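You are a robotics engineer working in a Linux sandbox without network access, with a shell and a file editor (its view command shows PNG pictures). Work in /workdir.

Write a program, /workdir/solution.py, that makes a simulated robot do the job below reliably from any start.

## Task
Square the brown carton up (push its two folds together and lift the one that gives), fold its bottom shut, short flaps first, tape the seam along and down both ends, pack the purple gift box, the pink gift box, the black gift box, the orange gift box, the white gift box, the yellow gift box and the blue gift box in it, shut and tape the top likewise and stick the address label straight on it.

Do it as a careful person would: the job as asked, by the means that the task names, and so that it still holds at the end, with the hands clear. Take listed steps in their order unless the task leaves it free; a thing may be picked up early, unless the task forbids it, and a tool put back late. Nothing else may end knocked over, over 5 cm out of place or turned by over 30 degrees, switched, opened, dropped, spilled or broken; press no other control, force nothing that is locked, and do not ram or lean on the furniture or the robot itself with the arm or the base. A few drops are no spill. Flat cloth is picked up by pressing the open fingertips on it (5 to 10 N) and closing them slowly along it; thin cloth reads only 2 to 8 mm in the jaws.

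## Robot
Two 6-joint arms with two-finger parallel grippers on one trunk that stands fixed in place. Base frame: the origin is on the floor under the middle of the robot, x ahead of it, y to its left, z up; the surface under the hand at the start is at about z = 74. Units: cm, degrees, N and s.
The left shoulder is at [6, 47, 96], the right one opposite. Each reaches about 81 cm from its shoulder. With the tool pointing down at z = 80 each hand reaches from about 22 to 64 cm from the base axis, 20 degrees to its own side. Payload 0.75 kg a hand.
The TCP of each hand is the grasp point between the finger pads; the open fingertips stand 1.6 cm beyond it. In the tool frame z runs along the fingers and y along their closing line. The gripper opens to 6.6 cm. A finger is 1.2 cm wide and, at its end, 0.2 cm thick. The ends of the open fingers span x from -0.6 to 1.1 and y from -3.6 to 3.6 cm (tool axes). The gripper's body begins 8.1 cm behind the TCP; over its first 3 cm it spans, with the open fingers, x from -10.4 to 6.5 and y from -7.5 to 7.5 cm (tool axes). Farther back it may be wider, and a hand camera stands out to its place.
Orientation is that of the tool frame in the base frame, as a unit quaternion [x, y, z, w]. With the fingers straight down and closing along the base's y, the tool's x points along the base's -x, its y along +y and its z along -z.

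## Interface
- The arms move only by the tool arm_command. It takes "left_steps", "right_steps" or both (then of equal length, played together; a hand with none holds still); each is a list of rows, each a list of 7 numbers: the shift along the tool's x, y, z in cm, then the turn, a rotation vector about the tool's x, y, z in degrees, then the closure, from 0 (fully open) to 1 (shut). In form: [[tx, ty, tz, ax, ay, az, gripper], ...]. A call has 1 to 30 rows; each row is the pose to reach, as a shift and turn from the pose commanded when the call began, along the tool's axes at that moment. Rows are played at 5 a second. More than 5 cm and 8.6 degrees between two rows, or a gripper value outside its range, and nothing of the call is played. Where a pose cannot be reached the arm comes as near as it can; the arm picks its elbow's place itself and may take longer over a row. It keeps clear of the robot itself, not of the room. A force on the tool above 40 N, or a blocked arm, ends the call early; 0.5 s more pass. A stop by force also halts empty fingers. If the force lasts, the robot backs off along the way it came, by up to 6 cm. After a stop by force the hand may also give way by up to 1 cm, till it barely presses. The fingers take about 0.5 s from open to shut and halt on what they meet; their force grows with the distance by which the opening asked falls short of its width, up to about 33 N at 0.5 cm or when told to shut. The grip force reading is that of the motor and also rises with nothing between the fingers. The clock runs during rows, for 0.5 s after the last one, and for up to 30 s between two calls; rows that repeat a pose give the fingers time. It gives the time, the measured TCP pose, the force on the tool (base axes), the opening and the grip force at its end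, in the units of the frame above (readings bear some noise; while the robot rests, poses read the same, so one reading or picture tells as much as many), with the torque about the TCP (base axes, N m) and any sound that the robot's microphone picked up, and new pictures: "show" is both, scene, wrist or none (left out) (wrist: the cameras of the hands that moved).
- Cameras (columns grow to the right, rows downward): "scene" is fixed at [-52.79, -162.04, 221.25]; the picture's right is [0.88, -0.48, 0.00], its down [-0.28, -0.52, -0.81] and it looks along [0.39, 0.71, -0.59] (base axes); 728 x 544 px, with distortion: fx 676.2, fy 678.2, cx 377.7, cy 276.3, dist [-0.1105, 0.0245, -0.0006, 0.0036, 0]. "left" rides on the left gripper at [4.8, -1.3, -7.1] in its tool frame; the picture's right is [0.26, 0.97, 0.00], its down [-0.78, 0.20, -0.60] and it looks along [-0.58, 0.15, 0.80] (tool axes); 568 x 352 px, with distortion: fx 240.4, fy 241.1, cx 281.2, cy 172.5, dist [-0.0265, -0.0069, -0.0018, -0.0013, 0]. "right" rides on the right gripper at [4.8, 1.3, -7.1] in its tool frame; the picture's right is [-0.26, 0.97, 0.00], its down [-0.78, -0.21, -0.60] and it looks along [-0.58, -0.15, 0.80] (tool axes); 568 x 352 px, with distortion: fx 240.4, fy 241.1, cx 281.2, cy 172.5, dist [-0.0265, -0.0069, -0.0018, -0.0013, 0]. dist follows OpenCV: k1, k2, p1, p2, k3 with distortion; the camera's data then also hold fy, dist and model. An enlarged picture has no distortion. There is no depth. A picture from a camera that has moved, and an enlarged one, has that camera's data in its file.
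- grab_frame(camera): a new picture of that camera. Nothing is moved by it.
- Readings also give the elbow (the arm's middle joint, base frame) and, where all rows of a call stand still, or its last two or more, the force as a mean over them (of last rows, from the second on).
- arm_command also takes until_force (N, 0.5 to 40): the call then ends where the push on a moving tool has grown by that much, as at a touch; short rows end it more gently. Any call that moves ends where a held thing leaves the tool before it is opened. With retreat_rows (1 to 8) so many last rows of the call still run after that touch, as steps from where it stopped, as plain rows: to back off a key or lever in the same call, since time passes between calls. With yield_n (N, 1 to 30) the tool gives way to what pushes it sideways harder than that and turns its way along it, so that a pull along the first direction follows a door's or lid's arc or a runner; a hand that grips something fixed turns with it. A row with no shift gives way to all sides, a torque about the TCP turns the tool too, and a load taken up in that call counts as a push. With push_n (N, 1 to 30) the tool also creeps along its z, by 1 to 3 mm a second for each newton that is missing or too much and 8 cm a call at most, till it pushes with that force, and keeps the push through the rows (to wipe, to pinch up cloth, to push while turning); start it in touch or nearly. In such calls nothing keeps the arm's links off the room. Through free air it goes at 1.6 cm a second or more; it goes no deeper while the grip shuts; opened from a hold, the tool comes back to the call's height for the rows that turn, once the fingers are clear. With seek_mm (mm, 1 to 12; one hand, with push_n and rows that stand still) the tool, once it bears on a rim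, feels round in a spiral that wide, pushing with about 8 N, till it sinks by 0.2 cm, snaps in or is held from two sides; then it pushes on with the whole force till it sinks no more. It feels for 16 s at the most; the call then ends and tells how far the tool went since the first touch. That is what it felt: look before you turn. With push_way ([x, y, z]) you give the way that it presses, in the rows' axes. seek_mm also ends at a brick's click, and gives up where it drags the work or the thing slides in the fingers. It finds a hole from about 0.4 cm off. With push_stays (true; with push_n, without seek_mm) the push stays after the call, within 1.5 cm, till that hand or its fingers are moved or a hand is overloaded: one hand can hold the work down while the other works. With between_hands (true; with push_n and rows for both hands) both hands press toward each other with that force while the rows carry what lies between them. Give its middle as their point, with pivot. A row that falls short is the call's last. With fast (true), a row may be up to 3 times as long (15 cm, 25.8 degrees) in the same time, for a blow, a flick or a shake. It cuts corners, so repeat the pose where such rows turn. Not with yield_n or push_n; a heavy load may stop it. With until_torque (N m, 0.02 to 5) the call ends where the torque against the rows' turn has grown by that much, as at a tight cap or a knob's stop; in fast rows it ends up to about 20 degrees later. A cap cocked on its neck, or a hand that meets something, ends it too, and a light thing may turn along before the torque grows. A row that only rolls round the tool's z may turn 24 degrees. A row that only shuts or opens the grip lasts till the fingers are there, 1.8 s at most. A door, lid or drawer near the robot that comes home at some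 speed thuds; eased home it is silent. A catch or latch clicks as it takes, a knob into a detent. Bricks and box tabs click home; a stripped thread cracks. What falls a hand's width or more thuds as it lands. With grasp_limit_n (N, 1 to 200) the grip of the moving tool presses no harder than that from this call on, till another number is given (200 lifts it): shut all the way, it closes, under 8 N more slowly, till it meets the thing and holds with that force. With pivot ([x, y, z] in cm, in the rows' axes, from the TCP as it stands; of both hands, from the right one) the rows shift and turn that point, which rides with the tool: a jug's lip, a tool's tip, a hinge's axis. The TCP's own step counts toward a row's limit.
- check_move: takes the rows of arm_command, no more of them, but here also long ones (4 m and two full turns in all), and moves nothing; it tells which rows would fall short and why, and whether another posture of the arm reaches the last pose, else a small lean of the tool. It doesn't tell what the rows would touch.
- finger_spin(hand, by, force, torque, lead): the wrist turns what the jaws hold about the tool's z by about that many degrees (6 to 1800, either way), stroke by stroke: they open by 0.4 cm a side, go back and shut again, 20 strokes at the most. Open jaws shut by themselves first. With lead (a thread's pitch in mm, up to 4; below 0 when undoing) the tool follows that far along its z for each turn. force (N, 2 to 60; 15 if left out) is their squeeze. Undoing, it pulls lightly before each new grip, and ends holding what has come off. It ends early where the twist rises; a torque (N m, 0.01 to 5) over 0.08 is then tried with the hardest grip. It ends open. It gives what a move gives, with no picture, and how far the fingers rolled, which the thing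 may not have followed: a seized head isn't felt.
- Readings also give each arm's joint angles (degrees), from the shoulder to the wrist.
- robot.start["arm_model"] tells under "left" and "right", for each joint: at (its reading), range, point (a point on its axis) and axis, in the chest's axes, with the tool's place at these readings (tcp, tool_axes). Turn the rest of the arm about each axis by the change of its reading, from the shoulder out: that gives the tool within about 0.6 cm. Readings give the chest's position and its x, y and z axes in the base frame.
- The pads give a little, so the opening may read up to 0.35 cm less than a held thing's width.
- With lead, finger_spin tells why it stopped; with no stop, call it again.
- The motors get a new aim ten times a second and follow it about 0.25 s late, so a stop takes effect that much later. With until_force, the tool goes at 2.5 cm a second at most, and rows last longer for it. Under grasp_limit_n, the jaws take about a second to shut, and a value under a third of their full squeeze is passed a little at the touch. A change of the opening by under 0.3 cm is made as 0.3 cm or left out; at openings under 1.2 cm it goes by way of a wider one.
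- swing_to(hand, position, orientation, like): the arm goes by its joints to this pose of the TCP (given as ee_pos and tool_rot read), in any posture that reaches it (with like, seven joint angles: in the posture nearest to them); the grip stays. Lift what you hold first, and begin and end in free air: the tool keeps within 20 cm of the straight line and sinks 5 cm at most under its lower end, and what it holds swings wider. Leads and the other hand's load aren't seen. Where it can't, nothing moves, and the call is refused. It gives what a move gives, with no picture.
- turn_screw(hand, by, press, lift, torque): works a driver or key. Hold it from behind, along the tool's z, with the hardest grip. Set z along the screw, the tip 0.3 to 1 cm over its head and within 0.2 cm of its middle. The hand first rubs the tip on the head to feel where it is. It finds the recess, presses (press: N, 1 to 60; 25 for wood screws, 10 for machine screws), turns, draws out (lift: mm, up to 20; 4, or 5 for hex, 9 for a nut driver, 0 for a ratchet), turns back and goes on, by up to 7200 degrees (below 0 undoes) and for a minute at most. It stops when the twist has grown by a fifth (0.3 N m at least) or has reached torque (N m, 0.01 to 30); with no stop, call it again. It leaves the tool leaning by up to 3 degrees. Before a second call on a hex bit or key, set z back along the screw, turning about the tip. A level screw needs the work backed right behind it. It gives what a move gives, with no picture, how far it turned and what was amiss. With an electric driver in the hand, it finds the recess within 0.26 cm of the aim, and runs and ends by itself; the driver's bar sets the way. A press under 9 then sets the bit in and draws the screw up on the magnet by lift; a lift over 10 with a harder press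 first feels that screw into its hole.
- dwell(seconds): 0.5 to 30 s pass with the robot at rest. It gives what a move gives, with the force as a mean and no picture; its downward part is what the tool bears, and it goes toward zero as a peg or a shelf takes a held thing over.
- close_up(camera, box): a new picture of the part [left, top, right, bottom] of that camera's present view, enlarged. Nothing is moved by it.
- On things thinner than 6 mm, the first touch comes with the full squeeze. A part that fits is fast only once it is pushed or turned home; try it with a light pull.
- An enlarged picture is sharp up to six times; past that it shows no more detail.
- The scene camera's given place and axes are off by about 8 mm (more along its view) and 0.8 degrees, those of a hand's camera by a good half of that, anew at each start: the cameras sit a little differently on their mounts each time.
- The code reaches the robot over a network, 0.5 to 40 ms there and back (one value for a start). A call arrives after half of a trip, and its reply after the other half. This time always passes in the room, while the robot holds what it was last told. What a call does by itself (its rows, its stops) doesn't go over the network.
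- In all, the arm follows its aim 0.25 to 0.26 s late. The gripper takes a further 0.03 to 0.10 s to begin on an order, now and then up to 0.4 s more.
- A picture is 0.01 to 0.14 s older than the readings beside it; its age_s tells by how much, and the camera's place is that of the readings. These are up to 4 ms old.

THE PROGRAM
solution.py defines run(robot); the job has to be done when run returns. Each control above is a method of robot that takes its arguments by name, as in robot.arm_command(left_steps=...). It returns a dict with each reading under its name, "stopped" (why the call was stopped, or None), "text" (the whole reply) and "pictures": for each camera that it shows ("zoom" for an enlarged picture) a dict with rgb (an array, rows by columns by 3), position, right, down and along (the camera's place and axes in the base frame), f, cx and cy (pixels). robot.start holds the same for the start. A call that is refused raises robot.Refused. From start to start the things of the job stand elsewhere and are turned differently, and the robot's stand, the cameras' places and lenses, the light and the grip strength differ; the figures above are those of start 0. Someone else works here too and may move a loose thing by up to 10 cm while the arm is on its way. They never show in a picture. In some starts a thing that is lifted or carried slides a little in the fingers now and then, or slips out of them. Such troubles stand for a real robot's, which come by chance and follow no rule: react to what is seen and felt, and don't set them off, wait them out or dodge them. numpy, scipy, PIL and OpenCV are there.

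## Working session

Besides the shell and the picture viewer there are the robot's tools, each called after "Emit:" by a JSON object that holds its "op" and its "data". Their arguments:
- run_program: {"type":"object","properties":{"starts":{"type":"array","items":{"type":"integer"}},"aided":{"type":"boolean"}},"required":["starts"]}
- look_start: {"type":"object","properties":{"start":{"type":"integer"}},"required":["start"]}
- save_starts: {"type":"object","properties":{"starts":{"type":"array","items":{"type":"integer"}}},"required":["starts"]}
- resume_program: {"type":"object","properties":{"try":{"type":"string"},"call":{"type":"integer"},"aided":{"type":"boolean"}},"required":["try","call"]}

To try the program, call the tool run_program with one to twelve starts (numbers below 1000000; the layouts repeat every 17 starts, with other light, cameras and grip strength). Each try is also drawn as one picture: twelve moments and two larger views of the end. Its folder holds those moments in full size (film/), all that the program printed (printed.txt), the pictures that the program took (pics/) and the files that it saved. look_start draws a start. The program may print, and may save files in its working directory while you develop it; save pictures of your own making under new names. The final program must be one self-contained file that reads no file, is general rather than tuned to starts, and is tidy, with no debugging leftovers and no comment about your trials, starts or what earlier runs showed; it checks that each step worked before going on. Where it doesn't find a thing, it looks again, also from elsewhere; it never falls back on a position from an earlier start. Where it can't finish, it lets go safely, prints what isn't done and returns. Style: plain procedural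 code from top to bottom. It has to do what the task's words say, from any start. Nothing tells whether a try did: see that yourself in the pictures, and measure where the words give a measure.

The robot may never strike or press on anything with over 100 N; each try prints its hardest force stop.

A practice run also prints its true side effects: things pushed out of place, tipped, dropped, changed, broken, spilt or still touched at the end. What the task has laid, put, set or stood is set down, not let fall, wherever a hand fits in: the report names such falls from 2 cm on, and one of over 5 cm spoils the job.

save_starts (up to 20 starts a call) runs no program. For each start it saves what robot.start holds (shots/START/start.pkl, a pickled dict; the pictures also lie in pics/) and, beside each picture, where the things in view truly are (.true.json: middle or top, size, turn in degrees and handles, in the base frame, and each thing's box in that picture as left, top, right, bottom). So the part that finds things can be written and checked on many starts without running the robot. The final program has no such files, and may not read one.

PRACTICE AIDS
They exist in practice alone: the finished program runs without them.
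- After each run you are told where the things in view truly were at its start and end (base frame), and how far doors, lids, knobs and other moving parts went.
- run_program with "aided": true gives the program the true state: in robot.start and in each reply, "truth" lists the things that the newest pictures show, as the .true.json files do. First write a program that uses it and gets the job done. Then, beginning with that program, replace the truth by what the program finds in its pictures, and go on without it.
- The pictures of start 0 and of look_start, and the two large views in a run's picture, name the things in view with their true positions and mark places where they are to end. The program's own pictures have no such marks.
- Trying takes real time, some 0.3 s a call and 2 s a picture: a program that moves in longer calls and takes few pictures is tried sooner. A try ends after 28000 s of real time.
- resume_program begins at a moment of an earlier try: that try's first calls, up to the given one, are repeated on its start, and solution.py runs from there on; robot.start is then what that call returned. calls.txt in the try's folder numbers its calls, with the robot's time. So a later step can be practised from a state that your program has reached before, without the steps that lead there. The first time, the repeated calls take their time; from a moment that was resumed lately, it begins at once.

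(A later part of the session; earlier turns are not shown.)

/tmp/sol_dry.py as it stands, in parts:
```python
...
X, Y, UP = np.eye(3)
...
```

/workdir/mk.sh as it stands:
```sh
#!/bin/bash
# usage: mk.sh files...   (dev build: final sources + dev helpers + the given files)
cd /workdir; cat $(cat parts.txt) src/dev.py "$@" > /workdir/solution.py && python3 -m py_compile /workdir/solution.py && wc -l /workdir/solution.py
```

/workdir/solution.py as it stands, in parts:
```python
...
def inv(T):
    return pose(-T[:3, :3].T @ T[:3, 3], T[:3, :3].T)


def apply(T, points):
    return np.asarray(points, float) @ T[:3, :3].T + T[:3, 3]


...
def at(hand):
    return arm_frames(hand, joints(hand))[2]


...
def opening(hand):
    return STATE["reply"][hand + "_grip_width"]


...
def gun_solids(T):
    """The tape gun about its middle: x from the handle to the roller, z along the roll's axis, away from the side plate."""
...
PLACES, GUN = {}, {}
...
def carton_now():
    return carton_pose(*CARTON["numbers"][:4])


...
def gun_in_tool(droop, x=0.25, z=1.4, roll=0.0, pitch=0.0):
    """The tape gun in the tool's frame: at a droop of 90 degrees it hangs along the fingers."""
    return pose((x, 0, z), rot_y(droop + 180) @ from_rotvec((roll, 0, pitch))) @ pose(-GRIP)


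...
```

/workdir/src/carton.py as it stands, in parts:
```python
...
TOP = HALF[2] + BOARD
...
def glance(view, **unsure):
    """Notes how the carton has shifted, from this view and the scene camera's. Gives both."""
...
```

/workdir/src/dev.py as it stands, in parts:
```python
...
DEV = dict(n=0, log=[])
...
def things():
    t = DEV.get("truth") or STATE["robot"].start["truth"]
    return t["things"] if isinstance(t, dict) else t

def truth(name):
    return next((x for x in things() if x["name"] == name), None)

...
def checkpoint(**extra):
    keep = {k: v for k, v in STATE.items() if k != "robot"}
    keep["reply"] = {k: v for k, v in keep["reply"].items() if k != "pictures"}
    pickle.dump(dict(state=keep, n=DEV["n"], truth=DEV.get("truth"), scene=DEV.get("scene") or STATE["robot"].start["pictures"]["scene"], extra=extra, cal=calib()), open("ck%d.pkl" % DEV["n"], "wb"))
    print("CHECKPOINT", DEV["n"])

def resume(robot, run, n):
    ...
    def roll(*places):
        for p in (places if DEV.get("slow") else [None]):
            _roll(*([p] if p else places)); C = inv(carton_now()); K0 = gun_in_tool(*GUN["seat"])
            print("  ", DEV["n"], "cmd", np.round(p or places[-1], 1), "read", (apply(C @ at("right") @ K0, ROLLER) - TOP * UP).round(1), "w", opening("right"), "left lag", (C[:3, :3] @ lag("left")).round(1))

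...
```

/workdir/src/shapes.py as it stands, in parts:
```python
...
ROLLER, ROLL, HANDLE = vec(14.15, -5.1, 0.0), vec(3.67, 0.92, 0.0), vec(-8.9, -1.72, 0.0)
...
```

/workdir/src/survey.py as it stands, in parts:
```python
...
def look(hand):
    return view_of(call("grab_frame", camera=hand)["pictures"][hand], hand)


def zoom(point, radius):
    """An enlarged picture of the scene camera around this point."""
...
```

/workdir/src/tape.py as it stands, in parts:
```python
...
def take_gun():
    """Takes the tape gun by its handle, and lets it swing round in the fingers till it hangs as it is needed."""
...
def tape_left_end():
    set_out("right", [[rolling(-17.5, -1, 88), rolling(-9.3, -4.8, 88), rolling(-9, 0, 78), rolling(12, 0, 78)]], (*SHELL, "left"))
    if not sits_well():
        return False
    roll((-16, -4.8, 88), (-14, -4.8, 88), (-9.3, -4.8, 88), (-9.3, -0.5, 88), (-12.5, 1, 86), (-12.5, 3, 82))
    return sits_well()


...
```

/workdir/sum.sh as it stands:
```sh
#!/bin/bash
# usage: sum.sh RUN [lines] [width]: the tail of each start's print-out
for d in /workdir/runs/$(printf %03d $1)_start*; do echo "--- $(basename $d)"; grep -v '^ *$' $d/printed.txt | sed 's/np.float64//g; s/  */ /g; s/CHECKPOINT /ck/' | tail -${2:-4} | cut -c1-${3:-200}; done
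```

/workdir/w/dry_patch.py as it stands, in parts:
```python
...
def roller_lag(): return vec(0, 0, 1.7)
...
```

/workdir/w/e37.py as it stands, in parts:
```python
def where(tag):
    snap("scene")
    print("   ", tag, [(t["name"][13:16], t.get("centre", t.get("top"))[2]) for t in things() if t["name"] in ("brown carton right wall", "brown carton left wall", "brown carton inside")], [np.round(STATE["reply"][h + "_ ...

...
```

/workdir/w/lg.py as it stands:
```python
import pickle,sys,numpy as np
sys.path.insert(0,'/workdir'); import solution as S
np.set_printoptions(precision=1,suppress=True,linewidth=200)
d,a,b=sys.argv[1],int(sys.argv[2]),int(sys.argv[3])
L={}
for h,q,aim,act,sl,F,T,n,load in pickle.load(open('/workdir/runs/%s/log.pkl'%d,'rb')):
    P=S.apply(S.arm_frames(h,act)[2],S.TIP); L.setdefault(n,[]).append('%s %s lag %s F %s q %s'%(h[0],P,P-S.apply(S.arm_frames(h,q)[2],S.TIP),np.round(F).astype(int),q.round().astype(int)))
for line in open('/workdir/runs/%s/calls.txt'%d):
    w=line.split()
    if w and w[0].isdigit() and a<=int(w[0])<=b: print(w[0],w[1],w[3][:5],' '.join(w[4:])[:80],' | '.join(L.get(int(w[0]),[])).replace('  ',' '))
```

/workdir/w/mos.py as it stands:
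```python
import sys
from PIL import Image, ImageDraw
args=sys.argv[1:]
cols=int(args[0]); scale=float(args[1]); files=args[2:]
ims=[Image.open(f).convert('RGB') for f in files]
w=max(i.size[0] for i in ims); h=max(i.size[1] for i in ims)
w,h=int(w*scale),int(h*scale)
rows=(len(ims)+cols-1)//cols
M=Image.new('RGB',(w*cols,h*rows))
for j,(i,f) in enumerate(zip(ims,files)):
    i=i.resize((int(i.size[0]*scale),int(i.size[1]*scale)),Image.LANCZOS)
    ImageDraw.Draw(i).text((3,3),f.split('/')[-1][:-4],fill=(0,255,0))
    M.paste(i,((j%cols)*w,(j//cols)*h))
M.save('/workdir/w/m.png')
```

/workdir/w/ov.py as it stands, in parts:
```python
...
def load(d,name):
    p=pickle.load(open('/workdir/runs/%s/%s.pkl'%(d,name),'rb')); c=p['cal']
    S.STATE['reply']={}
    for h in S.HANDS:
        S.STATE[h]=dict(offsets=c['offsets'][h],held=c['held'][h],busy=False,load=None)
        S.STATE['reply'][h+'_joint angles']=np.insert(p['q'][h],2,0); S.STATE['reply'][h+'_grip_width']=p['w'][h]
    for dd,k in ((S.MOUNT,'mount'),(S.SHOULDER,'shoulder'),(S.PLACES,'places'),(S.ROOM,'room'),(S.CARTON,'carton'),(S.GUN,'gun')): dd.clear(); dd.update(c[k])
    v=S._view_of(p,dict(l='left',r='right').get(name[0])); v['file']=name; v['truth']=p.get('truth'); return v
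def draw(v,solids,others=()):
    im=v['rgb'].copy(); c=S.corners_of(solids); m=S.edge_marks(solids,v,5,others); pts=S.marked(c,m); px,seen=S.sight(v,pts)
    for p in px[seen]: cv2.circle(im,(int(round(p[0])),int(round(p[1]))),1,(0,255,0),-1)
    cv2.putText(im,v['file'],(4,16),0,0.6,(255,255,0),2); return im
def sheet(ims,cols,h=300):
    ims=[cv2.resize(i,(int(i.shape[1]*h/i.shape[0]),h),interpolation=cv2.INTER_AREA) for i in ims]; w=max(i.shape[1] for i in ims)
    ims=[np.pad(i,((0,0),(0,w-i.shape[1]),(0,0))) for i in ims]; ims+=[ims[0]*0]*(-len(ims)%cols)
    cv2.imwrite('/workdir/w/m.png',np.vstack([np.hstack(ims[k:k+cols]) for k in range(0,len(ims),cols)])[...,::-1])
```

```bash
cd /workdir; R=runs/106_start5; python3 w/mos.py 4 0.5 $R/z143.png $R/z154.png $R/z170.png $R/z180.png $R/l179.png $R/z185.png $R/l184.png $R/z193.png
```

```text
(no output)
```

View /workdir/w/m.png

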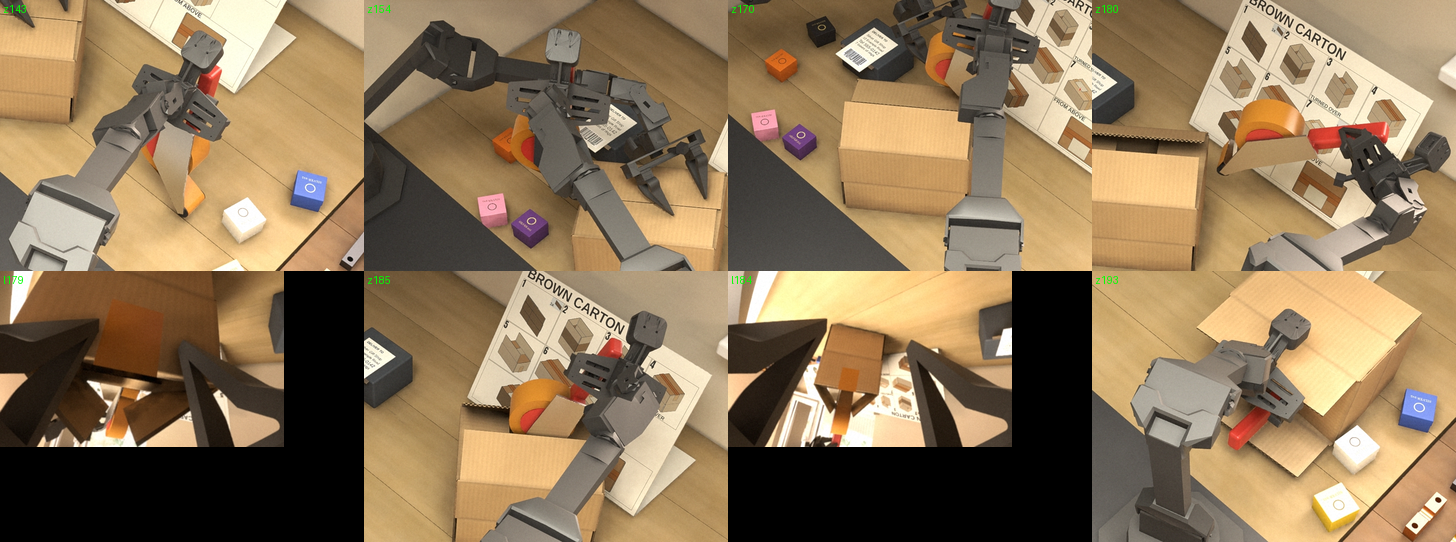

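```bash
cd /workdir; R=runs/106_start5; python3 w/mos.py 2 1.0 $R/l155.png $R/l169.png $R/z170.png $R/z180.png
```

```text
(no output)
```

View /workdir/w/m.png

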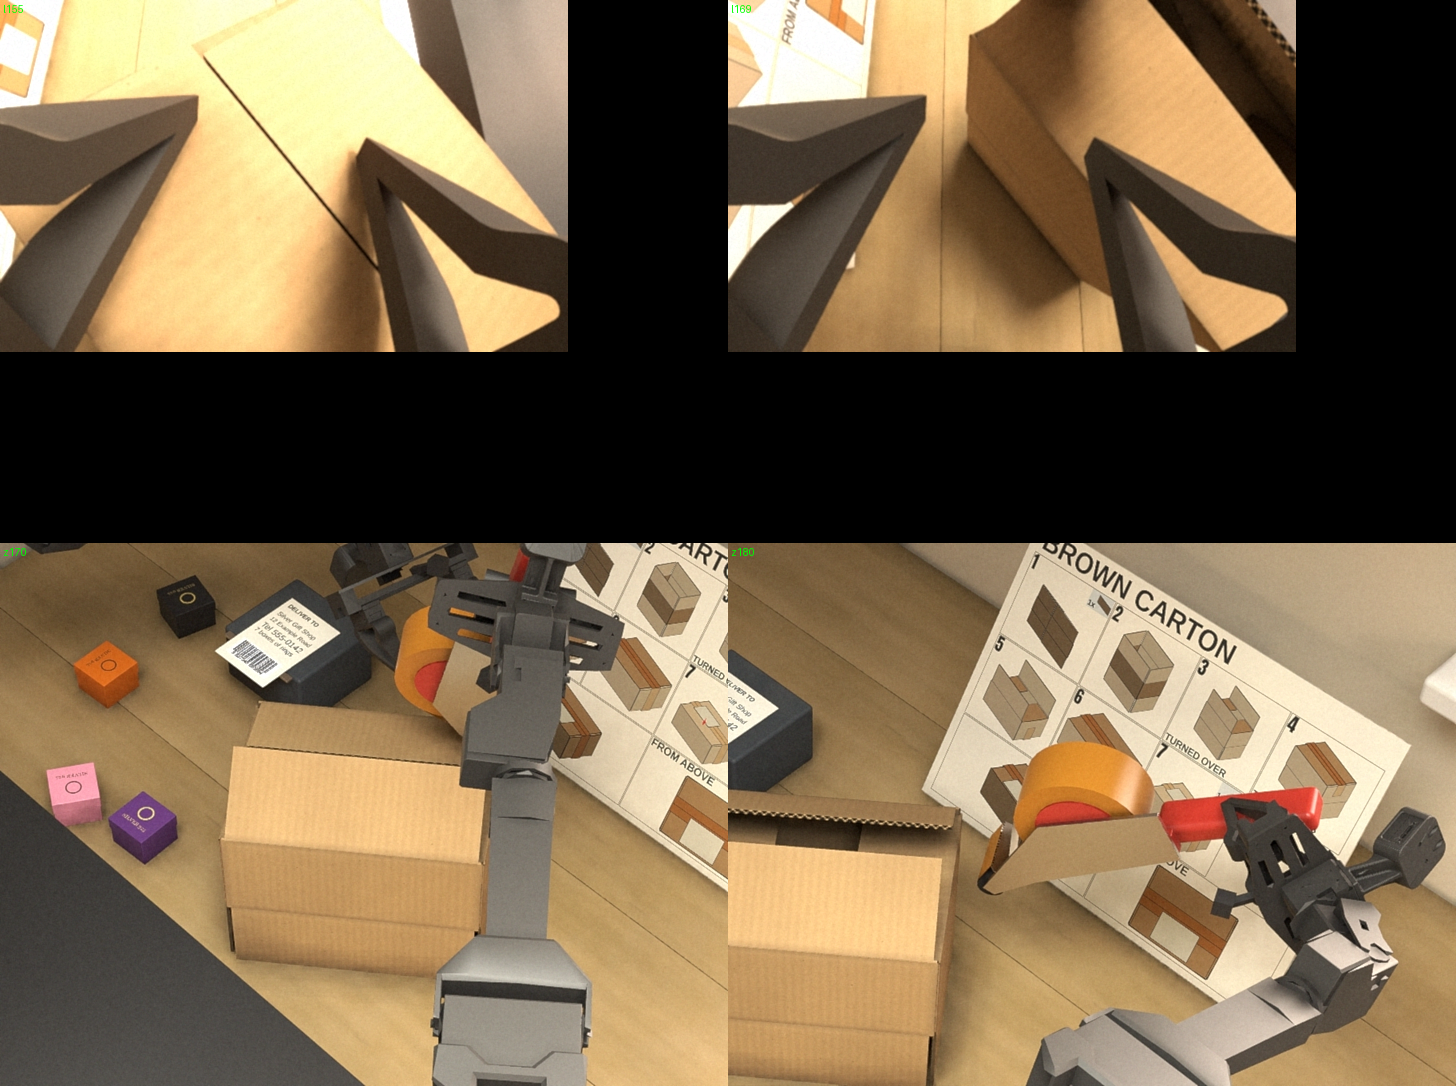

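```bash
cd /workdir; for s in 0 2 3 4 6 7 11; do echo "-- $s"; grep -a "^gun\|^tape\|== [45] \|== 9\|== 10" runs/106_start$s/printed.txt | sed 's/np.float64//g; s/  */ /g; s/^gun \[\([0-9.]*\) \([-0-9.]*\).*/g\1,\2/; s/^== .*/|/; s/^tape.*/T/' | tr '\n' ' '; echo; done; python3 w/lg.py 106_start5 144 160 | cut -c1-150; python3 w/lg.py 106_start4 150 185 | grep lag | cut -c1-150 | head -12
```

```text
-- 0
| g140.,0.9 g137.2,1.1 g133.,0.5 g135.9,0.9 g132.5,1.2 T T T | | g143.9,1. g143.1,0.7 g142.9,0.9 g144.,1. g143.1,1.3 T T | 
-- 2
| g144.7,0.7 g144.6,0.4 g143.8,0.5 g144.5,1.2 g144.4,0.7 T T | 
-- 3
| g145.8,1. g146.7,0.7 g145.9,0.8 g145.,1. g147.3,0.6 T T | | g145.4,0.9 g145.4,1. g146.9,1. g146.4,0.9 g150.5,0.7 T T | 
-- 4
| g140.6,1. g140.6,1.7 g139.7,1.5 g139.7,1.3 g137.,1.4 T T T | | g138.8,1.1 g138.9,1.7 g138.2,1.6 g138.3,1.2 g135.7,1.5 T T T | 
-- 6
| g140.4,0.8 g129.9,0.9 g134.1,0.6 g134.9,1.1 g133.9,1.1 T T T T T g142.,0.9 g138.2,1.3 g139.,0.7 g139.7,1.2 g138.9,1.3 T T | | g144.1,0.9 g144.2,0.1 g144.9,0.4 g145.9,0.1 g146.4,1.3 T T | 
-- 7
| g147.7,0.3 g148.,0.2 g147.8,0.3 g145.6,1. g146.9,0.6 T T T | | g148.8,0.6 g136.6,0.4 g149.6,0.5 g142.6,1. g143.8,0.7 T T T T T g145.9,0.4 g143.7,0.1 g145.4,0.5 g145.2,1. g146.5,0.7 T T T | 
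-- 11
| g148.8,0.8 g149.3,0.9 g149.5,0.7 g148.6,1.1 g152.8,0.1 T T | 
144 280.6 swing  
145 282.2 swing  
146 283.3 swing  
147 283.4 grab_  
148 283.5 grab_  
149 283.7 close  
150 291.0 arm_c  
151 291.9 arm_c  r [ 30.1  8.6 117.7] lag [ 0.1 0.5 -0.2] F [-1 2 -8] q [ 76 17 61 -34 53 49]
152 291.9 grab_  
153 292.1 grab_  
154 292.3 close  
155 293.0 grab_  
156 293.2 close  
157 296.9 arm_c  r [ 32.4  4.5 116.5] lag [-0. -0.2 2.7] F [1 6 8] q [ 72  9 83 -46 37 66]
158 298.1 arm_c  r [ 31.7  5.8 116.5] lag [ 0.3 -0.3 1.8] F [ 0 -8 -1] q [ 74 11 79 -46 40 66]
159 299.2 arm_c  r [ 32.3  4.8 116.5] lag [-0.3 0.1 1.8] F [2 9 4] q [ 72  9 82 -44 38 64]
160 300.7 arm_c  l [51.3 -0. 96.3] lag [-0.1 -0.2 0.2] F [-12  8 -1] q [ 32 55 31 46 78 107]
158 290.3 arm_c  l [41.8 -7.5 93.4] lag [ 0.3 -0.5 2.3] F [ 2 -1 13] q [ 44 46 58 49 58 100]
159 291.9 arm_c  r [ 26.7 -6.5 102. ] lag [ 0.1 0.1 -0. ] F [2 5 0] q [ 77  -6 120 -60  35 -100]
165 299.9 arm_c  r [ 42.9 -39.4 76.7] lag [ 0.  0.1 -0.1] F [2 1 2] q [ 14 18 131 -18 12 29]
167 306.2 arm_c  r [ 51.6 -39.1 98.9] lag [-0.  0.1 -0.8] F [ 8 3 -4] q [ 14 -6 120 -27 19 34]
180 326.9 arm_c  r [ 30.  8.7 118.9] lag [0.2 0.3 0. ] F [ 3 15 4] q [ 75 24 43 -25 68 40]
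```

```bash
cd /workdir; for s in 6 7; do echo "-- $s"; grep -a "^gun\|^tape\|^glance\|stopped.*limit" runs/106_start$s/printed.txt | sed 's/np.float64//g; s/  */ /g' | cut -c1-120 | sed -n "$([ $s = 6 ] && echo 1,12 || echo 11,23)p"; done; ls runs/106_start7/z[45]*.png | xargs -n1 basename | tr '\n' ' '
```

```text
-- 6
gun [140.4 0.8 1.1 0. 0.2] 0.71
gun [129.9 0.9 1. 0.9 -2.6] 0.63
gun [134.1 0.6 0.6 0.6 0.8] 0.68
glance [ 36.2 -3.7 -55.4 1.3 89.6 90.2 97.2 99. ] 0.66
glance [ 36.8 -3.7 -53.9 1.2 85.5 86.5 97.3 98.3] 0.52
gun [134.9 1.1 1.3 -0.3 -0.3] 0.76
gun [133.9 1.1 1.3 -0.1 -3.8] 0.67
tape [0.51 0.52 0.51 0.52 0.53 0.52 0.51 0.51 0. 0. 0.4 0.44]
tape [0.51 0.52 0.51 0.52 0.53 0.52 0.51 0.51 0. 0. 0.4 0.44]
tape [0.51 0.52 0.51 0.52 0.53 0.52 0.51 0.51 0. 0. 0.54 0.55]
tape [0.51 0.52 0.51 0.52 0.53 0.52 0.51 0.51 0. 0. 0.54 0.55]
tape [0.51 0.52 0.51 0.52 0.53 0.52 0.51 0.51 0. 0. 0.54 0.55]
-- 7
tape [0.54 0.55 0.54 0.54 0.53 0.52 0.51 0.5 0.41 0.3 0.49 0.51]
glance [ 37.3 -2.4 -50. -2.2 -44.7 -44.1 -1.4 0.3] 0.77
glance [ 37. -2.5 -50.6 -2.4 -45. -42.9 -0.8 -0.4] 0.74
glance [ 36.9 -2.4 -50.6 -2.4 -45.1 -43.7 0.9 -1.4] 0.84
glance [ 37. -2.5 -50.7 -2.5 -45. -43.4 0.3 -1.2] 0.78
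glance [ 36.9 -2.5 -50.8 -2.6 -44.8 -42.4 0.8 -1.3] 0.76
glance [ 36.9 -2.5 -50.8 -2.5 -44.7 -43.4 1.1 -1.3] 0.75
glance [ 37.1 -2.7 -50.9 -2.7 -42.6 -43.3 -1.6 0.8] 0.7
glance [ 37.2 -2.4 -50. -2.7 -45.1 -42.1 93.9 103.8] 0.86
gun [148.8 0.6 1. -0.8 0.1] 0.56
gun [136.6 0.4 0.8 0.5 -3.4] 0.59
gun [149.6 0.5 0.7 -0.1 1. ] 0.53
glance [ 37.2 -2.4 -49.3 -2.5 91.5 89.7 98. 103.8] 0.67
z400.png z414.png z432.png z440.png z446.png z451.png z453.png z467.png z477.png z482.png z490.png z495.png z520.png z528.png z534.png z539.png z541.png z555.png z565.png z570.png z577.png z582.png z591.png 
```

```bash
cd /workdir; cat w/ov.py; ./mk.sh >/dev/null; cat > /tmp/g1.py <<'EOF'
import sys, glob, re, os; sys.path[:0] = ['/workdir', '/workdir/w']
import numpy as np, solution as S, ov
from solution import *
def triples(d):
    f = {os.path.basename(p)[:-4] for p in glob.glob('/workdir/runs/%s/[lrz]*.pkl' % d)}
    return [n for n in range(100, 700) if {"r%03d" % n, "l%03d" % (n + 1), "z%03d" % (n + 2)} <= f]
for d in sys.argv[1:]: print(d, triples(d))
EOF
python3 /tmp/g1.py 106_start5 106_start6 106_start7
```

```text
"""ov.py RUNDIR 'model code' names... : overlay of solids on saved views -> w/m.png"""
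import sys,pickle,numpy as np,cv2
sys.path.insert(0,'/workdir'); import solution as S
def load(d,name):
    p=pickle.load(open('/workdir/runs/%s/%s.pkl'%(d,name),'rb')); c=p['cal']
    S.STATE['reply']={}
    for h in S.HANDS:
        S.STATE[h]=dict(offsets=c['offsets'][h],held=c['held'][h],busy=False,load=None)
        S.STATE['reply'][h+'_joint angles']=np.insert(p['q'][h],2,0); S.STATE['reply'][h+'_grip_width']=p['w'][h]
    for dd,k in ((S.MOUNT,'mount'),(S.SHOULDER,'shoulder'),(S.PLACES,'places'),(S.ROOM,'room'),(S.CARTON,'carton'),(S.GUN,'gun')): dd.clear(); dd.update(c[k])
    v=S._view_of(p,dict(l='left',r='right').get(name[0])); v['file']=name; v['truth']=p.get('truth'); return v
def draw(v,solids,others=()):
    im=v['rgb'].copy(); c=S.corners_of(solids); m=S.edge_marks(solids,v,5,others); pts=S.marked(c,m); px,seen=S.sight(v,pts)
    for p in px[seen]: cv2.circle(im,(int(round(p[0])),int(round(p[1]))),1,(0,255,0),-1)
    cv2.putText(im,v['file'],(4,16),0,0.6,(255,255,0),2); return im
def sheet(ims,cols,h=300):
    ims=[cv2.resize(i,(int(i.shape[1]*h/i.shape[0]),h),interpolation=cv2.INTER_AREA) for i in ims]; w=max(i.shape[1] for i in ims)
    ims=[np.pad(i,((0,0),(0,w-i.shape[1]),(0,0))) for i in ims]; ims+=[ims[0]*0]*(-len(ims)%cols)
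    cv2.imwrite('/workdir/w/m.png',np.vstack([np.hstack(ims[k:k+cols]) for k in range(0,len(ims),cols)])[...,::-1])
106_start5 [141, 147, 152, 178, 183]
106_start6 [161, 167, 172, 198, 203, 252, 258, 263, 289, 294, 544, 550, 555, 581, 586]
106_start7 [146, 153, 158, 184, 189, 438, 444, 449, 475, 480, 526, 532, 537, 563, 568]
```

```bash
cd /workdir; cat > /tmp/g2.py <<'EOF'
import sys; sys.path[:0] = ['/workdir', '/workdir/w']
import numpy as np, solution as S, ov
from solution import *
ims = []
for d, n, seat in (("106_start7", 438, (148.8,.6,1,-.8,.1)), ("106_start7", 444, (148.8,.6,1,-.8,.1)), ("106_start5", 152, (148.5,.7,1.3,-.3,.3))):
    vs = [ov.load(d, "%s%03d" % (c, n + k)) for k, c in enumerate("rlz")]
    T = at("right")
    ims += [ov.draw(v, gun_solids(T @ gun_in_tool(*seat))) for v in vs]
ov.sheet(ims, 3, 300)
EOF
python3 /tmp/g2.py
```

```text
(no output)
```

View /workdir/w/m.png

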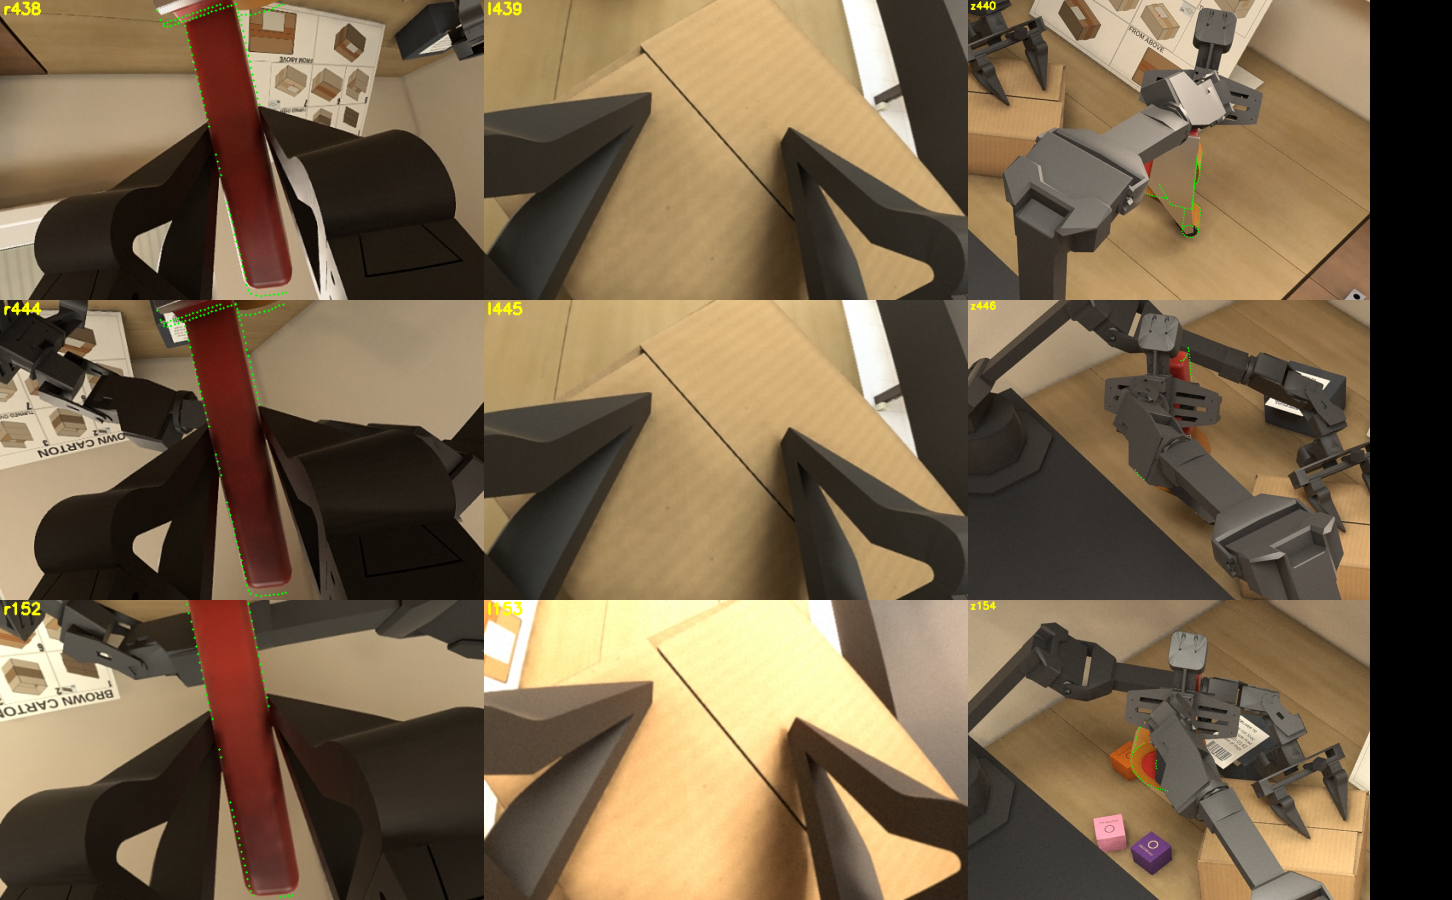

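```bash
cd /workdir; cat > /tmp/g3.py <<'EOF'
import sys, glob, os; sys.path[:0] = ['/workdir', '/workdir/w']
import numpy as np, cv2, solution as S, ov
from solution import *
def triples(d):
    f = {os.path.basename(p)[:-4] for p in glob.glob('/workdir/runs/%s/[lrz]*.pkl' % d)}
    return [n for n in range(100, 700) if {"r%03d" % n, "l%03d" % (n + 1), "z%03d" % (n + 2)} <= f]
ims = []
for d, ns in (("106_start5", (141, 147, 152, 178, 183)), ("106_start7", (438, 444, 449, 475, 480))):
    for n in ns:
        v = ov.load(d, "r%03d" % n); im = v["rgb"].astype(float)
        red = ((im[..., 0] > 1.7 * im[..., 1]) & (im[..., 0] > 1.7 * im[..., 2]) & (im[..., 0] > 35)).astype(np.uint8)
        k, lab, st, _ = cv2.connectedComponentsWithStats(red); i = 1 + st[1:, 4].argmax(); m = lab == i
        rows = np.where(m.any(1))[0]
        print(d, n, "rows", rows[0], rows[-1], "widths", [int(m[r].sum()) for r in (30, 80, 250, 300)], "mid", [round(np.where(m[r])[0].mean(), 1) for r in (30, 80, 250, 300)], "w", opening("right"))
        zz = ov.load(d, "z%03d" % (n + 2))
        t = [x for x in (zz["truth"]["things"] if isinstance(zz["truth"], dict) else zz["truth"]) if "gun" in x["name"]]
        if t: print("     true centre in tool", apply(inv(at("right")), t[0]["centre"]).round(1), {k: t[0][k] for k in t[0] if k in ("yaw", "tilt")}, "seat centre for 143/148/153", [gun_in_tool(dr, .7, 1.3)[:3, 3].round(1) for dr in (143, 148, 153)])
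EOF
python3 /tmp/g3.py
```

```text
106_start5 141 rows 0 348 widths [69, 68, 76, 66] mid [np.float64(259.0), np.float64(269.5), np.float64(297.9), np.float64(309.7)] w 2.17
     true centre in tool [7.5 1.9 5. ] {'yaw': -174.0, 'tilt': 98} seat centre for 143/148/153 [array([6.7, 1.7, 5.8]), array([7.1, 1.7, 5.3]), array([7.4, 1.7, 4.7])]
106_start5 147 rows 0 349 widths [69, 69, 65, 63] mid [np.float64(259.0), np.float64(270.0), np.float64(306.0), np.float64(316.8)] w 2.17
     true centre in tool [7.8 2.4 5. ] {'yaw': 78.0, 'tilt': 89} seat centre for 143/148/153 [array([6.7, 1.7, 5.8]), array([7.1, 1.7, 5.3]), array([7.4, 1.7, 4.7])]
106_start5 152 rows 0 346 widths [71, 69, 65, 64] mid [np.float64(260.0), np.float64(271.0), np.float64(304.0), np.float64(313.5)] w 2.17
     true centre in tool [7.8 2.5 5.1] {'yaw': 107.0, 'tilt': 87} seat centre for 143/148/153 [array([6.7, 1.7, 5.8]), array([7.1, 1.7, 5.3]), array([7.4, 1.7, 4.7])]
106_start5 178 rows 0 347 widths [68, 68, 64, 58] mid [np.float64(259.5), np.float64(270.5), np.float64(305.8), np.float64(315.2)] w 2.17
     true centre in tool [7.8 1.8 5.6] {'yaw': 117.0, 'tilt': 85} seat centre for 143/148/153 [array([6.7, 1.7, 5.8]), array([7.1, 1.7, 5.3]), array([7.4, 1.7, 4.7])]
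106_start5 183 rows 0 347 widths [68, 68, 66, 59] mid [np.float64(260.5), np.float64(270.5), np.float64(306.5), np.float64(315.1)] w 2.17
     true centre in tool [7.6 2.2 5.7] {'yaw': 128.0, 'tilt': 90} seat centre for 143/148/153 [array([6.7, 1.7, 5.8]), array([7.1, 1.7, 5.3]), array([7.4, 1.7, 4.7])]
106_start7 438 rows 0 337 widths [62, 62, 57, 56] mid [np.float64(247.5), np.float64(259.5), np.float64(299.0), np.float64(310.5)] w 2.16
     true centre in tool [7.4 1.6 5.1] {'yaw': -146.0, 'tilt': 99} seat centre for 143/148/153 [array([6.7, 1.7, 5.8]), array([7.1, 1.7, 5.3]), array([7.4, 1.7, 4.7])]
106_start7 444 rows 0 337 widths [62, 62, 57, 57] mid [np.float64(248.5), np.float64(259.5), np.float64(298.0), np.float64(310.0)] w 2.16
     true centre in tool [7.4 1.4 5.3] {'yaw': 68.0, 'tilt': 87} seat centre for 143/148/153 [array([6.7, 1.7, 5.8]), array([7.1, 1.7, 5.3]), array([7.4, 1.7, 4.7])]
106_start7 449 rows 0 338 widths [62, 60, 58, 53] mid [np.float64(249.5), np.float64(260.5), np.float64(296.5), np.float64(306.0)] w 2.16
     true centre in tool [7.3 1.7 5.4] {'yaw': 168.0, 'tilt': 98} seat centre for 143/148/153 [array([6.7, 1.7, 5.8]), array([7.1, 1.7, 5.3]), array([7.4, 1.7, 4.7])]
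106_start7 475 rows 0 340 widths [61, 62, 52, 54] mid [np.float64(250.0), np.float64(260.5), np.float64(293.5), np.float64(306.0)] w 2.16
     true centre in tool [7.1 1.7 5.3] {'yaw': 123.0, 'tilt': 87} seat centre for 143/148/153 [array([6.7, 1.7, 5.8]), array([7.1, 1.7, 5.3]), array([7.4, 1.7, 4.7])]
106_start7 480 rows 0 333 widths [65, 63, 61, 61] mid [np.float64(230.0), np.float64(250.0), np.float64(311.0), np.float64(329.0)] w 2.34
     true centre in tool [7.6 0.5 5.5] {'yaw': 135.0, 'tilt': 90} seat centre for 143/148/153 [array([6.7, 1.7, 5.8]), array([7.1, 1.7, 5.3]), array([7.4, 1.7, 4.7])]
```

```bash
cd /workdir; cat > /tmp/g4.py <<'EOF'
import sys, glob, os, pickle; sys.path[:0] = ['/workdir', '/workdir/w']
import numpy as np, cv2, solution as S, ov
from solution import *
def triples(d):
    f = {os.path.basename(p)[:-4] for p in glob.glob('/workdir/runs/%s/[lrz]*.pkl' % d)}
    return [n for n in range(100, 700) if {"r%03d" % n, "l%03d" % (n + 1), "z%03d" % (n + 2)} <= f], sorted(int(x[1:]) for x in f if x[0] == "z")
for d in sys.argv[1:]:
    tr, zs = triples(d)
    for k in range(0, len(tr), 5):
        out = []
        for n in [z for z in zs if tr[k + 1] <= z <= tr[min(k + 3, len(tr) - 1)] + 2]:
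            v = ov.load(d, "z%03d" % n); th = v["truth"]["things"] if isinstance(v["truth"], dict) else v["truth"]
            g = [x for x in th if "gun" in x["name"]]; w = {x["name"]: x for x in th}
            if not g: continue
            C = carton_now(); G = at("right") @ gun_in_tool(*GUN["seat"])
            off = C[:3, :3].T @ (np.array(g[0]["centre"]) - G[:3, 3])
            wall = [apply(inv(C), x["centre"]) for nm, x in w.items() if nm in ("brown carton back wall", "brown carton") and "centre" in x]
            cy = np.mean([p[1] - np.sign(p[1]) * 8.7 for p in wall]) if wall else np.nan
            out.append("%d gun%s t%d cy %.1f" % (n, off.round(1), g[0].get("tilt", 0), cy))
        print(d[-7:], " | ".join(out))
EOF
python3 /tmp/g4.py 106_start{0,2,3,4,5,6,7,11} | sed 's/  */ /g'
```

```text
_start0 189 gun[-0.1 -0.2 0.5] t90 cy 0.3 | 194 gun[-0.3 0.1 0.4] t90 cy 0.3 | 196 gun[-0.4 -0.4 -0.5] t90 cy 0.3 | 210 gun[-0.7 -0.3 -0.7] t93 cy -0.1 | 220 gun[-1.4 -0.1 -0.2] t91 cy 0.0
_start0 482 gun[-0.1 -0.2 0.4] t90 cy 0.2 | 487 gun[-0.4 -0.1 -0.4] t91 cy 0.2 | 489 gun[-0.3 -0. -0.2] t91 cy 0.2 | 503 gun[-0.4 0.1 -0.3] t91 cy -0.2 | 513 gun[-0.8 0.2 -0.2] t90 cy 0.0
_start2 170 gun[-0.8 -0.4 -0.2] t89 cy -0.4 | 175 gun[-0.9 -0.6 -0.6] t88 cy -0.4 | 177 gun[-0.8 -0.6 -0.4] t88 cy -0.4 | 191 gun[-0.8 -0.5 -0.7] t90 cy -0.7 | 201 gun[-1.5 -0.6 -0.7] t90 cy -0.7
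_start3 148 gun[-0.2 -0.1 0. ] t89 cy 0.5 | 153 gun[-0.5 0.2 -0.4] t88 cy 0.5 | 155 gun[-0.3 0.1 -0.2] t88 cy 0.5 | 169 gun[-0.3 0.3 -0.3] t88 cy 0.1 | 179 gun[-0.5 0.6 -0.2] t88 cy 0.1
_start3 447 gun[-0.1 -0.1 -0.1] t89 cy 0.5 | 452 gun[-0.3 -0. -0.2] t90 cy 0.5 | 454 gun[-0.3 0.1 -0.1] t90 cy 0.5 | 468 gun[-0.2 0.2 -0.1] t89 cy 0.3 | 478 gun[-0.2 0.4 -0.1] t89 cy 0.3
_start4 178 gun[-0.4 -0. -0. ] t90 cy 0.1 | 183 gun[-0.2 0. 0.7] t88 cy 0.1 | 185 gun[-0.2 -0.1 0.4] t88 cy 0.1 | 199 gun[-0. 0. 0.5] t90 cy 0.3 | 209 gun[ 0.3 -0. 0.1] t90 cy -0.1
_start4 478 gun[-0.3 -0.2 -0.2] t90 cy 0.0 | 483 gun[-0.2 0.2 0.3] t89 cy 0.0 | 485 gun[-0.1 -0. 0.3] t89 cy 0.0 | 499 gun[ 0. -0. 0.4] t90 cy 0.0 | 508 gun[0.4 0. 0. ] t90 cy -0.0
_start5 149 gun[-0.7 -0.8 -0.5] t89 cy -0.2 | 154 gun[-0.8 -0.5 -0.4] t87 cy -0.2 | 156 gun[-0.9 -0.1 -1. ] t87 cy -0.2 | 170 gun[-0.7 0.3 -0.9] t81 cy -0.4 | 180 gun[-1.2 0.4 -0.6] t85 cy -0.8
_start6 169 gun[0.2 0.6 0.1] t89 cy -0.4 | 174 gun[-0.3 -0.1 0.3] t94 cy -0.4 | 176 gun[-0. 0.4 -0.2] t94 cy -0.4 | 190 gun[-0.1 0.4 -0.7] t91 cy 1.1 | 200 gun[-0.8 0.5 -0.2] t89 cy 0.5
_start6 260 gun[0.2 0.7 0.3] t89 cy 0.7 | 265 gun[-0.1 0.3 0.5] t91 cy 0.7 | 267 gun[-0. 0.5 -0.2] t91 cy 0.7 | 281 gun[-0.1 0.4 -0.5] t90 cy 1.4 | 291 gun[-0.6 0.5 -0.1] t89 cy 0.5
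_start6 552 gun[0.1 0.5 0.2] t88 cy 0.8 | 557 gun[-0.2 0.2 -0.7] t90 cy 0.8 | 559 gun[ 0. 0.4 -0.4] t90 cy 0.8 | 573 gun[-0.1 0.2 -0.6] t90 cy 0.7 | 583 gun[-0.7 0.4 -0.1] t90 cy 0.6
_start7 155 gun[ 0.1 0.3 -0.7] t87 cy 0.1 | 160 gun[ 0. 0.3 -1.1] t87 cy 0.1 | 162 gun[ 0.1 0.5 -1.2] t87 cy 0.1 | 176 gun[ 0. 0.4 -1.1] t87 cy 0.1 | 186 gun[-0.8 0.3 -0.6] t87 cy -0.1
_start7 446 gun[ 0.3 0.1 -0.6] t87 cy -0.2 | 451 gun[-0.5 -1.5 -0.5] t98 cy -0.2 | 453 gun[-0. 0.4 -0.9] t98 cy -0.2 | 467 gun[ 0.3 0.8 -0.7] t83 cy -0.2 | 477 gun[-0.4 0.7 -0.4] t87 cy -0.0
_start7 534 gun[ 0.2 0.2 -0.7] t87 cy 0.0 | 539 gun[-0.1 -0.1 -1.2] t89 cy 0.0 | 541 gun[ 0.1 0.3 -0.8] t89 cy 0.0 | 555 gun[ 0.1 -0.1 -0.7] t88 cy -0.0 | 565 gun[-0.4 -0.1 -0.4] t90 cy -0.0
start11 166 gun[-0.6 0.1 -0.5] t89 cy 0.4 | 171 gun[-0.8 0.1 -0.2] t88 cy 0.4 | 173 gun[-0.8 0.2 -0.6] t88 cy 0.4 | 187 gun[-0.8 0.4 -0.6] t88 cy 0.2 | 197 gun[-1.2 0.5 -0.1] t88 cy 0.1
```

```bash
cd /workdir; cat > w/e62.py <<'EOF'

def gun_truth(tag=""):
    C = carton_now(); G = at("right") @ gun_in_tool(*GUN["seat"])
    zoom(apply(G, ROLLER), 12); t = truth("red tape gun")
    print(tag, DEV["n"], "roller read", (apply(inv(C) @ G, ROLLER) - TOP * UP).round(1), "lag", roller_lag().round(1), t and ((C[:3, :3].T @ (np.array(t["centre"]) - G[:3, 3])).round(1), t.get("tilt"), t["yaw"]),
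          [(x["name"][13:18], x["now"]) for x in things() if "bottom flap" in x["name"]])

def trial(robot):
    resume(robot, 106, 131)
    take_gun()
    tape_left_end()
    glance(look("left"))
    checkpoint()
    roll((-9.5, 3, 78)); gun_truth("above")
    roll((-9.5, -0.6, 78, -0.6)); gun_truth("landed")
    for x in (-11.3, -9, -6, -3):
        roll((x - roller_lag()[0], 0.4, 78, -0.6)); gun_truth("x%d" % x)
    roll((-3, 4, 78)); gun_truth("up"); look("left")
    roll((-17, 6, 78)); zoom(apply(carton_now(), (-5, 0, 5)), 14)
EOF
./mk.sh w/e62.py
```

```text
2425 /workdir/solution.py
```

Emit:
{"op": "resume_program", "data": {"try": "106_start5", "call": 131, "aided": true}}

```text
start 5: the program ran to its end; ended at 313 s after 42 calls; force stops 0; side effects: order carton back bottom is still touched; order carton front bottom is still touched; order gun is still touched; picture: runs/107_start5/film.png
truly, at the start (base frame, cm): purple gift box middle [26.6, 20.2, 75.9], turned -87.0 degrees; brown carton inside top [35.2, 2.5, 82.8], turned -90.0 degrees; pink gift box middle [24.4, 28.7, 75.9], turned 148.0 degrees; black gift box middle [58.2, 0.0, 75.9], turned -158.0 degrees; orange gift box middle [38.0, 39.8, 75.9], turned -177.0 degrees; white gift box middle [43.0, -51.0, 75.9], turned -14.0 degrees; yellow gift box middle [32.4, -56.6, 75.9], turned 162.0 degrees; blue gift box middle [55.4, -55.3, 75.9], turned 118.0 degrees; address label middle [51.2, 26.0, 81.5], turned -90.0 degrees; brown carton left bottom flap middle [30.7, 6.0, 74.9], turned to 0.0 degrees (shut 90.0, open 0.0); brown carton left wall middle [39.7, 6.0, 74.9], turned to 2.0 degrees (shut 90.0, open 0.0); brown carton front bottom flap middle [30.3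, 2.5, 74.2], turned to 0.0 degrees (shut 90.0, open 0.0); brown carton left top flap middle [48.7, 6.0, 74.9], turned to 0.0 degrees (shut 90.0, open 0.0); brown carton front top flap middle [49.1, 2.5, 74.2], turned to 0.0 degrees (shut 90.0, open 0.0); brown carton back bottom flap middle [30.3, -14.5, 75.2], turned to 0.0 degrees (shut 90.0, open 0.0); brown carton back wall middle [39.7, -14.5, 75.2], turned to 178.0 degrees (shut 90.0, open 0.0)
truly, at the end (base frame, cm): brown carton middle [30.2, -7.0, 87.6], turned -52.0 degrees; purple gift box middle [26.6, 20.2, 75.9], turned -87.0 degrees; brown carton inside top [37.1, -1.7, 92.1], turned -52.0 degrees; pink gift box middle [24.4, 28.7, 75.9], turned 148.0 degrees; black gift box middle [51.3, 41.6, 75.9], turned 165.0 degrees; orange gift box middle [38.0, 39.8, 75.9], turned -177.0 degrees; white gift box middle [43.0, -51.0, 75.9], turned -14.0 degrees; yellow gift box middle [32.4, -56.6, 75.9], turned 162.0 degrees; blue gift box middle [55.4, -55.3, 75.9], turned 118.0 degrees; address label middle [51.2, 26.0, 81.5], turned -90.0 degrees; brown carton right bottom flap middle [42.3, -8.1, 91.5], turned to 101.5 degrees (shut 90.0, open 0.0); brown carton back bottom flap middle [40.9, 0.5, 92.7], turned to 90.5 degrees (shut 90.0, open 0.0); brown carton front bottom flap middle [33.6, -4.4, 92.7], turned to 90.5 degrees (shut 90.0, open 0.0); brown carton right wall middle [44.8, -11.5, 87.6], turned to 87.7 degrees (shut 90.0, open 0.0); brown carton back wall middle [44.3, 3.2, 87.6], turned to 92.3 degrees (shut 90.0, open 0.0); red tape gun middle [25.8, 13.6, 113.3], turned 110.0 degrees
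truly, parts that move: brown carton left bottom flap turns from 90 (shut) to 0 (open) degrees: 0 at the start, 0 to 162.7 on the way, 102 at the end; brown carton left wall turns from 90 (shut) to 0 (open) degrees: 2 at the start, 2 to 135 on the way, 87.7 at the end; brown carton front bottom flap turns from 90 (shut) to 0 (open) degrees: 0 at the start, -1.5 to 90.6 on the way, 90.5 at the end; brown carton left top flap turns from 90 (shut) to 0 (open) degrees: 0 at the start, 0 to 0 on the way, -0 at the end; brown carton front top flap turns from 90 (shut) to 0 (open) degrees: 0 at the start, -2.8 to 1.5 on the way, 1.5 at the end; brown carton back bottom flap turns from 90 (shut) to 0 (open) degrees: 0 at the start, -5 to 90.6 on the way, 90.5 at the end; brown carton back wall turns from 90 (shut) to 0 (open) degrees: 178 at the start, 45 to 178 on the way, 92.3 at the end; brown carton back top flap turns from 90 (shut) to 0 (open) degrees: 0 at the start, 0 to 4.7 on the way, 0.4 at the end
```

```bash
cd /workdir; ./sum.sh 107 12 200; R=runs/107_start5; python3 w/mos.py 3 0.62 $(ls $R/z1[5-7]*.png | tail -8 | sed -n '2p;3p;4p;6p;7p;8p')
```

```text
--- 107_start5
gun [145.2 0.7 1.4 -0.5 0.1] 0.62
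gun [139.1 0.5 1.2 0. -1.4] 0.72
gun [145. 0.7 1.2 -0.5 1.3] 0.53
glance [ 38. -1.9 -52.3 1.5 91.1 90.2 106.7 107. ] 0.66
ck156
above 158 roller read [-9.5 0.4 2.7] lag [ 0. 0.4 -0.3] (array([-0.7, -0.4, -0.7]), 87, 113.0) [('right', 101.6), ('back ', 90.5), ('front', 90.5)]
landed 160 roller read [-9.6 0.5 1.9] lag [-0.1 1.1 2.5] (array([-0.6, -0.3, -0.7]), 85, 104.0) [('right', 101.6), ('back ', 90.6), ('front', 90.5)]
x-11 162 roller read [-10.9 0.3 1.8] lag [0.3 0.9 1.4] (array([-0.6, -0.4, -0.7]), 86, 106.0) [('right', 101.6), ('back ', 90.5), ('front', 90.6)]
x-9 164 roller read [-9.9 0.1 1.7] lag [-0.6 0.7 1.3] (array([-0.7, -0.4, -0.6]), 86, 108.0) [('right', 101.6), ('back ', 90.5), ('front', 90.6)]
x-6 166 roller read [-6.1 0.2 1.8] lag [-0.7 0.8 1.4] (array([-0.7, -0.4, -0.7]), 86, 109.0) [('right', 101.6), ('back ', 90.5), ('front', 90.6)]
x-3 168 roller read [-4. 0.2 1.7] lag [-1.6 0.8 1.3] (array([-0.7, -0.4, -0.6]), 86, 110.0) [('right', 101.6), ('back ', 90.5), ('front', 90.6)]
up 170 roller read [-4.2 -0.3 3.5] lag [-1.2 -0.3 -0.5] (array([-0.7, -0.3, -0.7]), 88, 118.0) [('right', 101.6), ('back ', 90.5), ('front', 90.5)]
```

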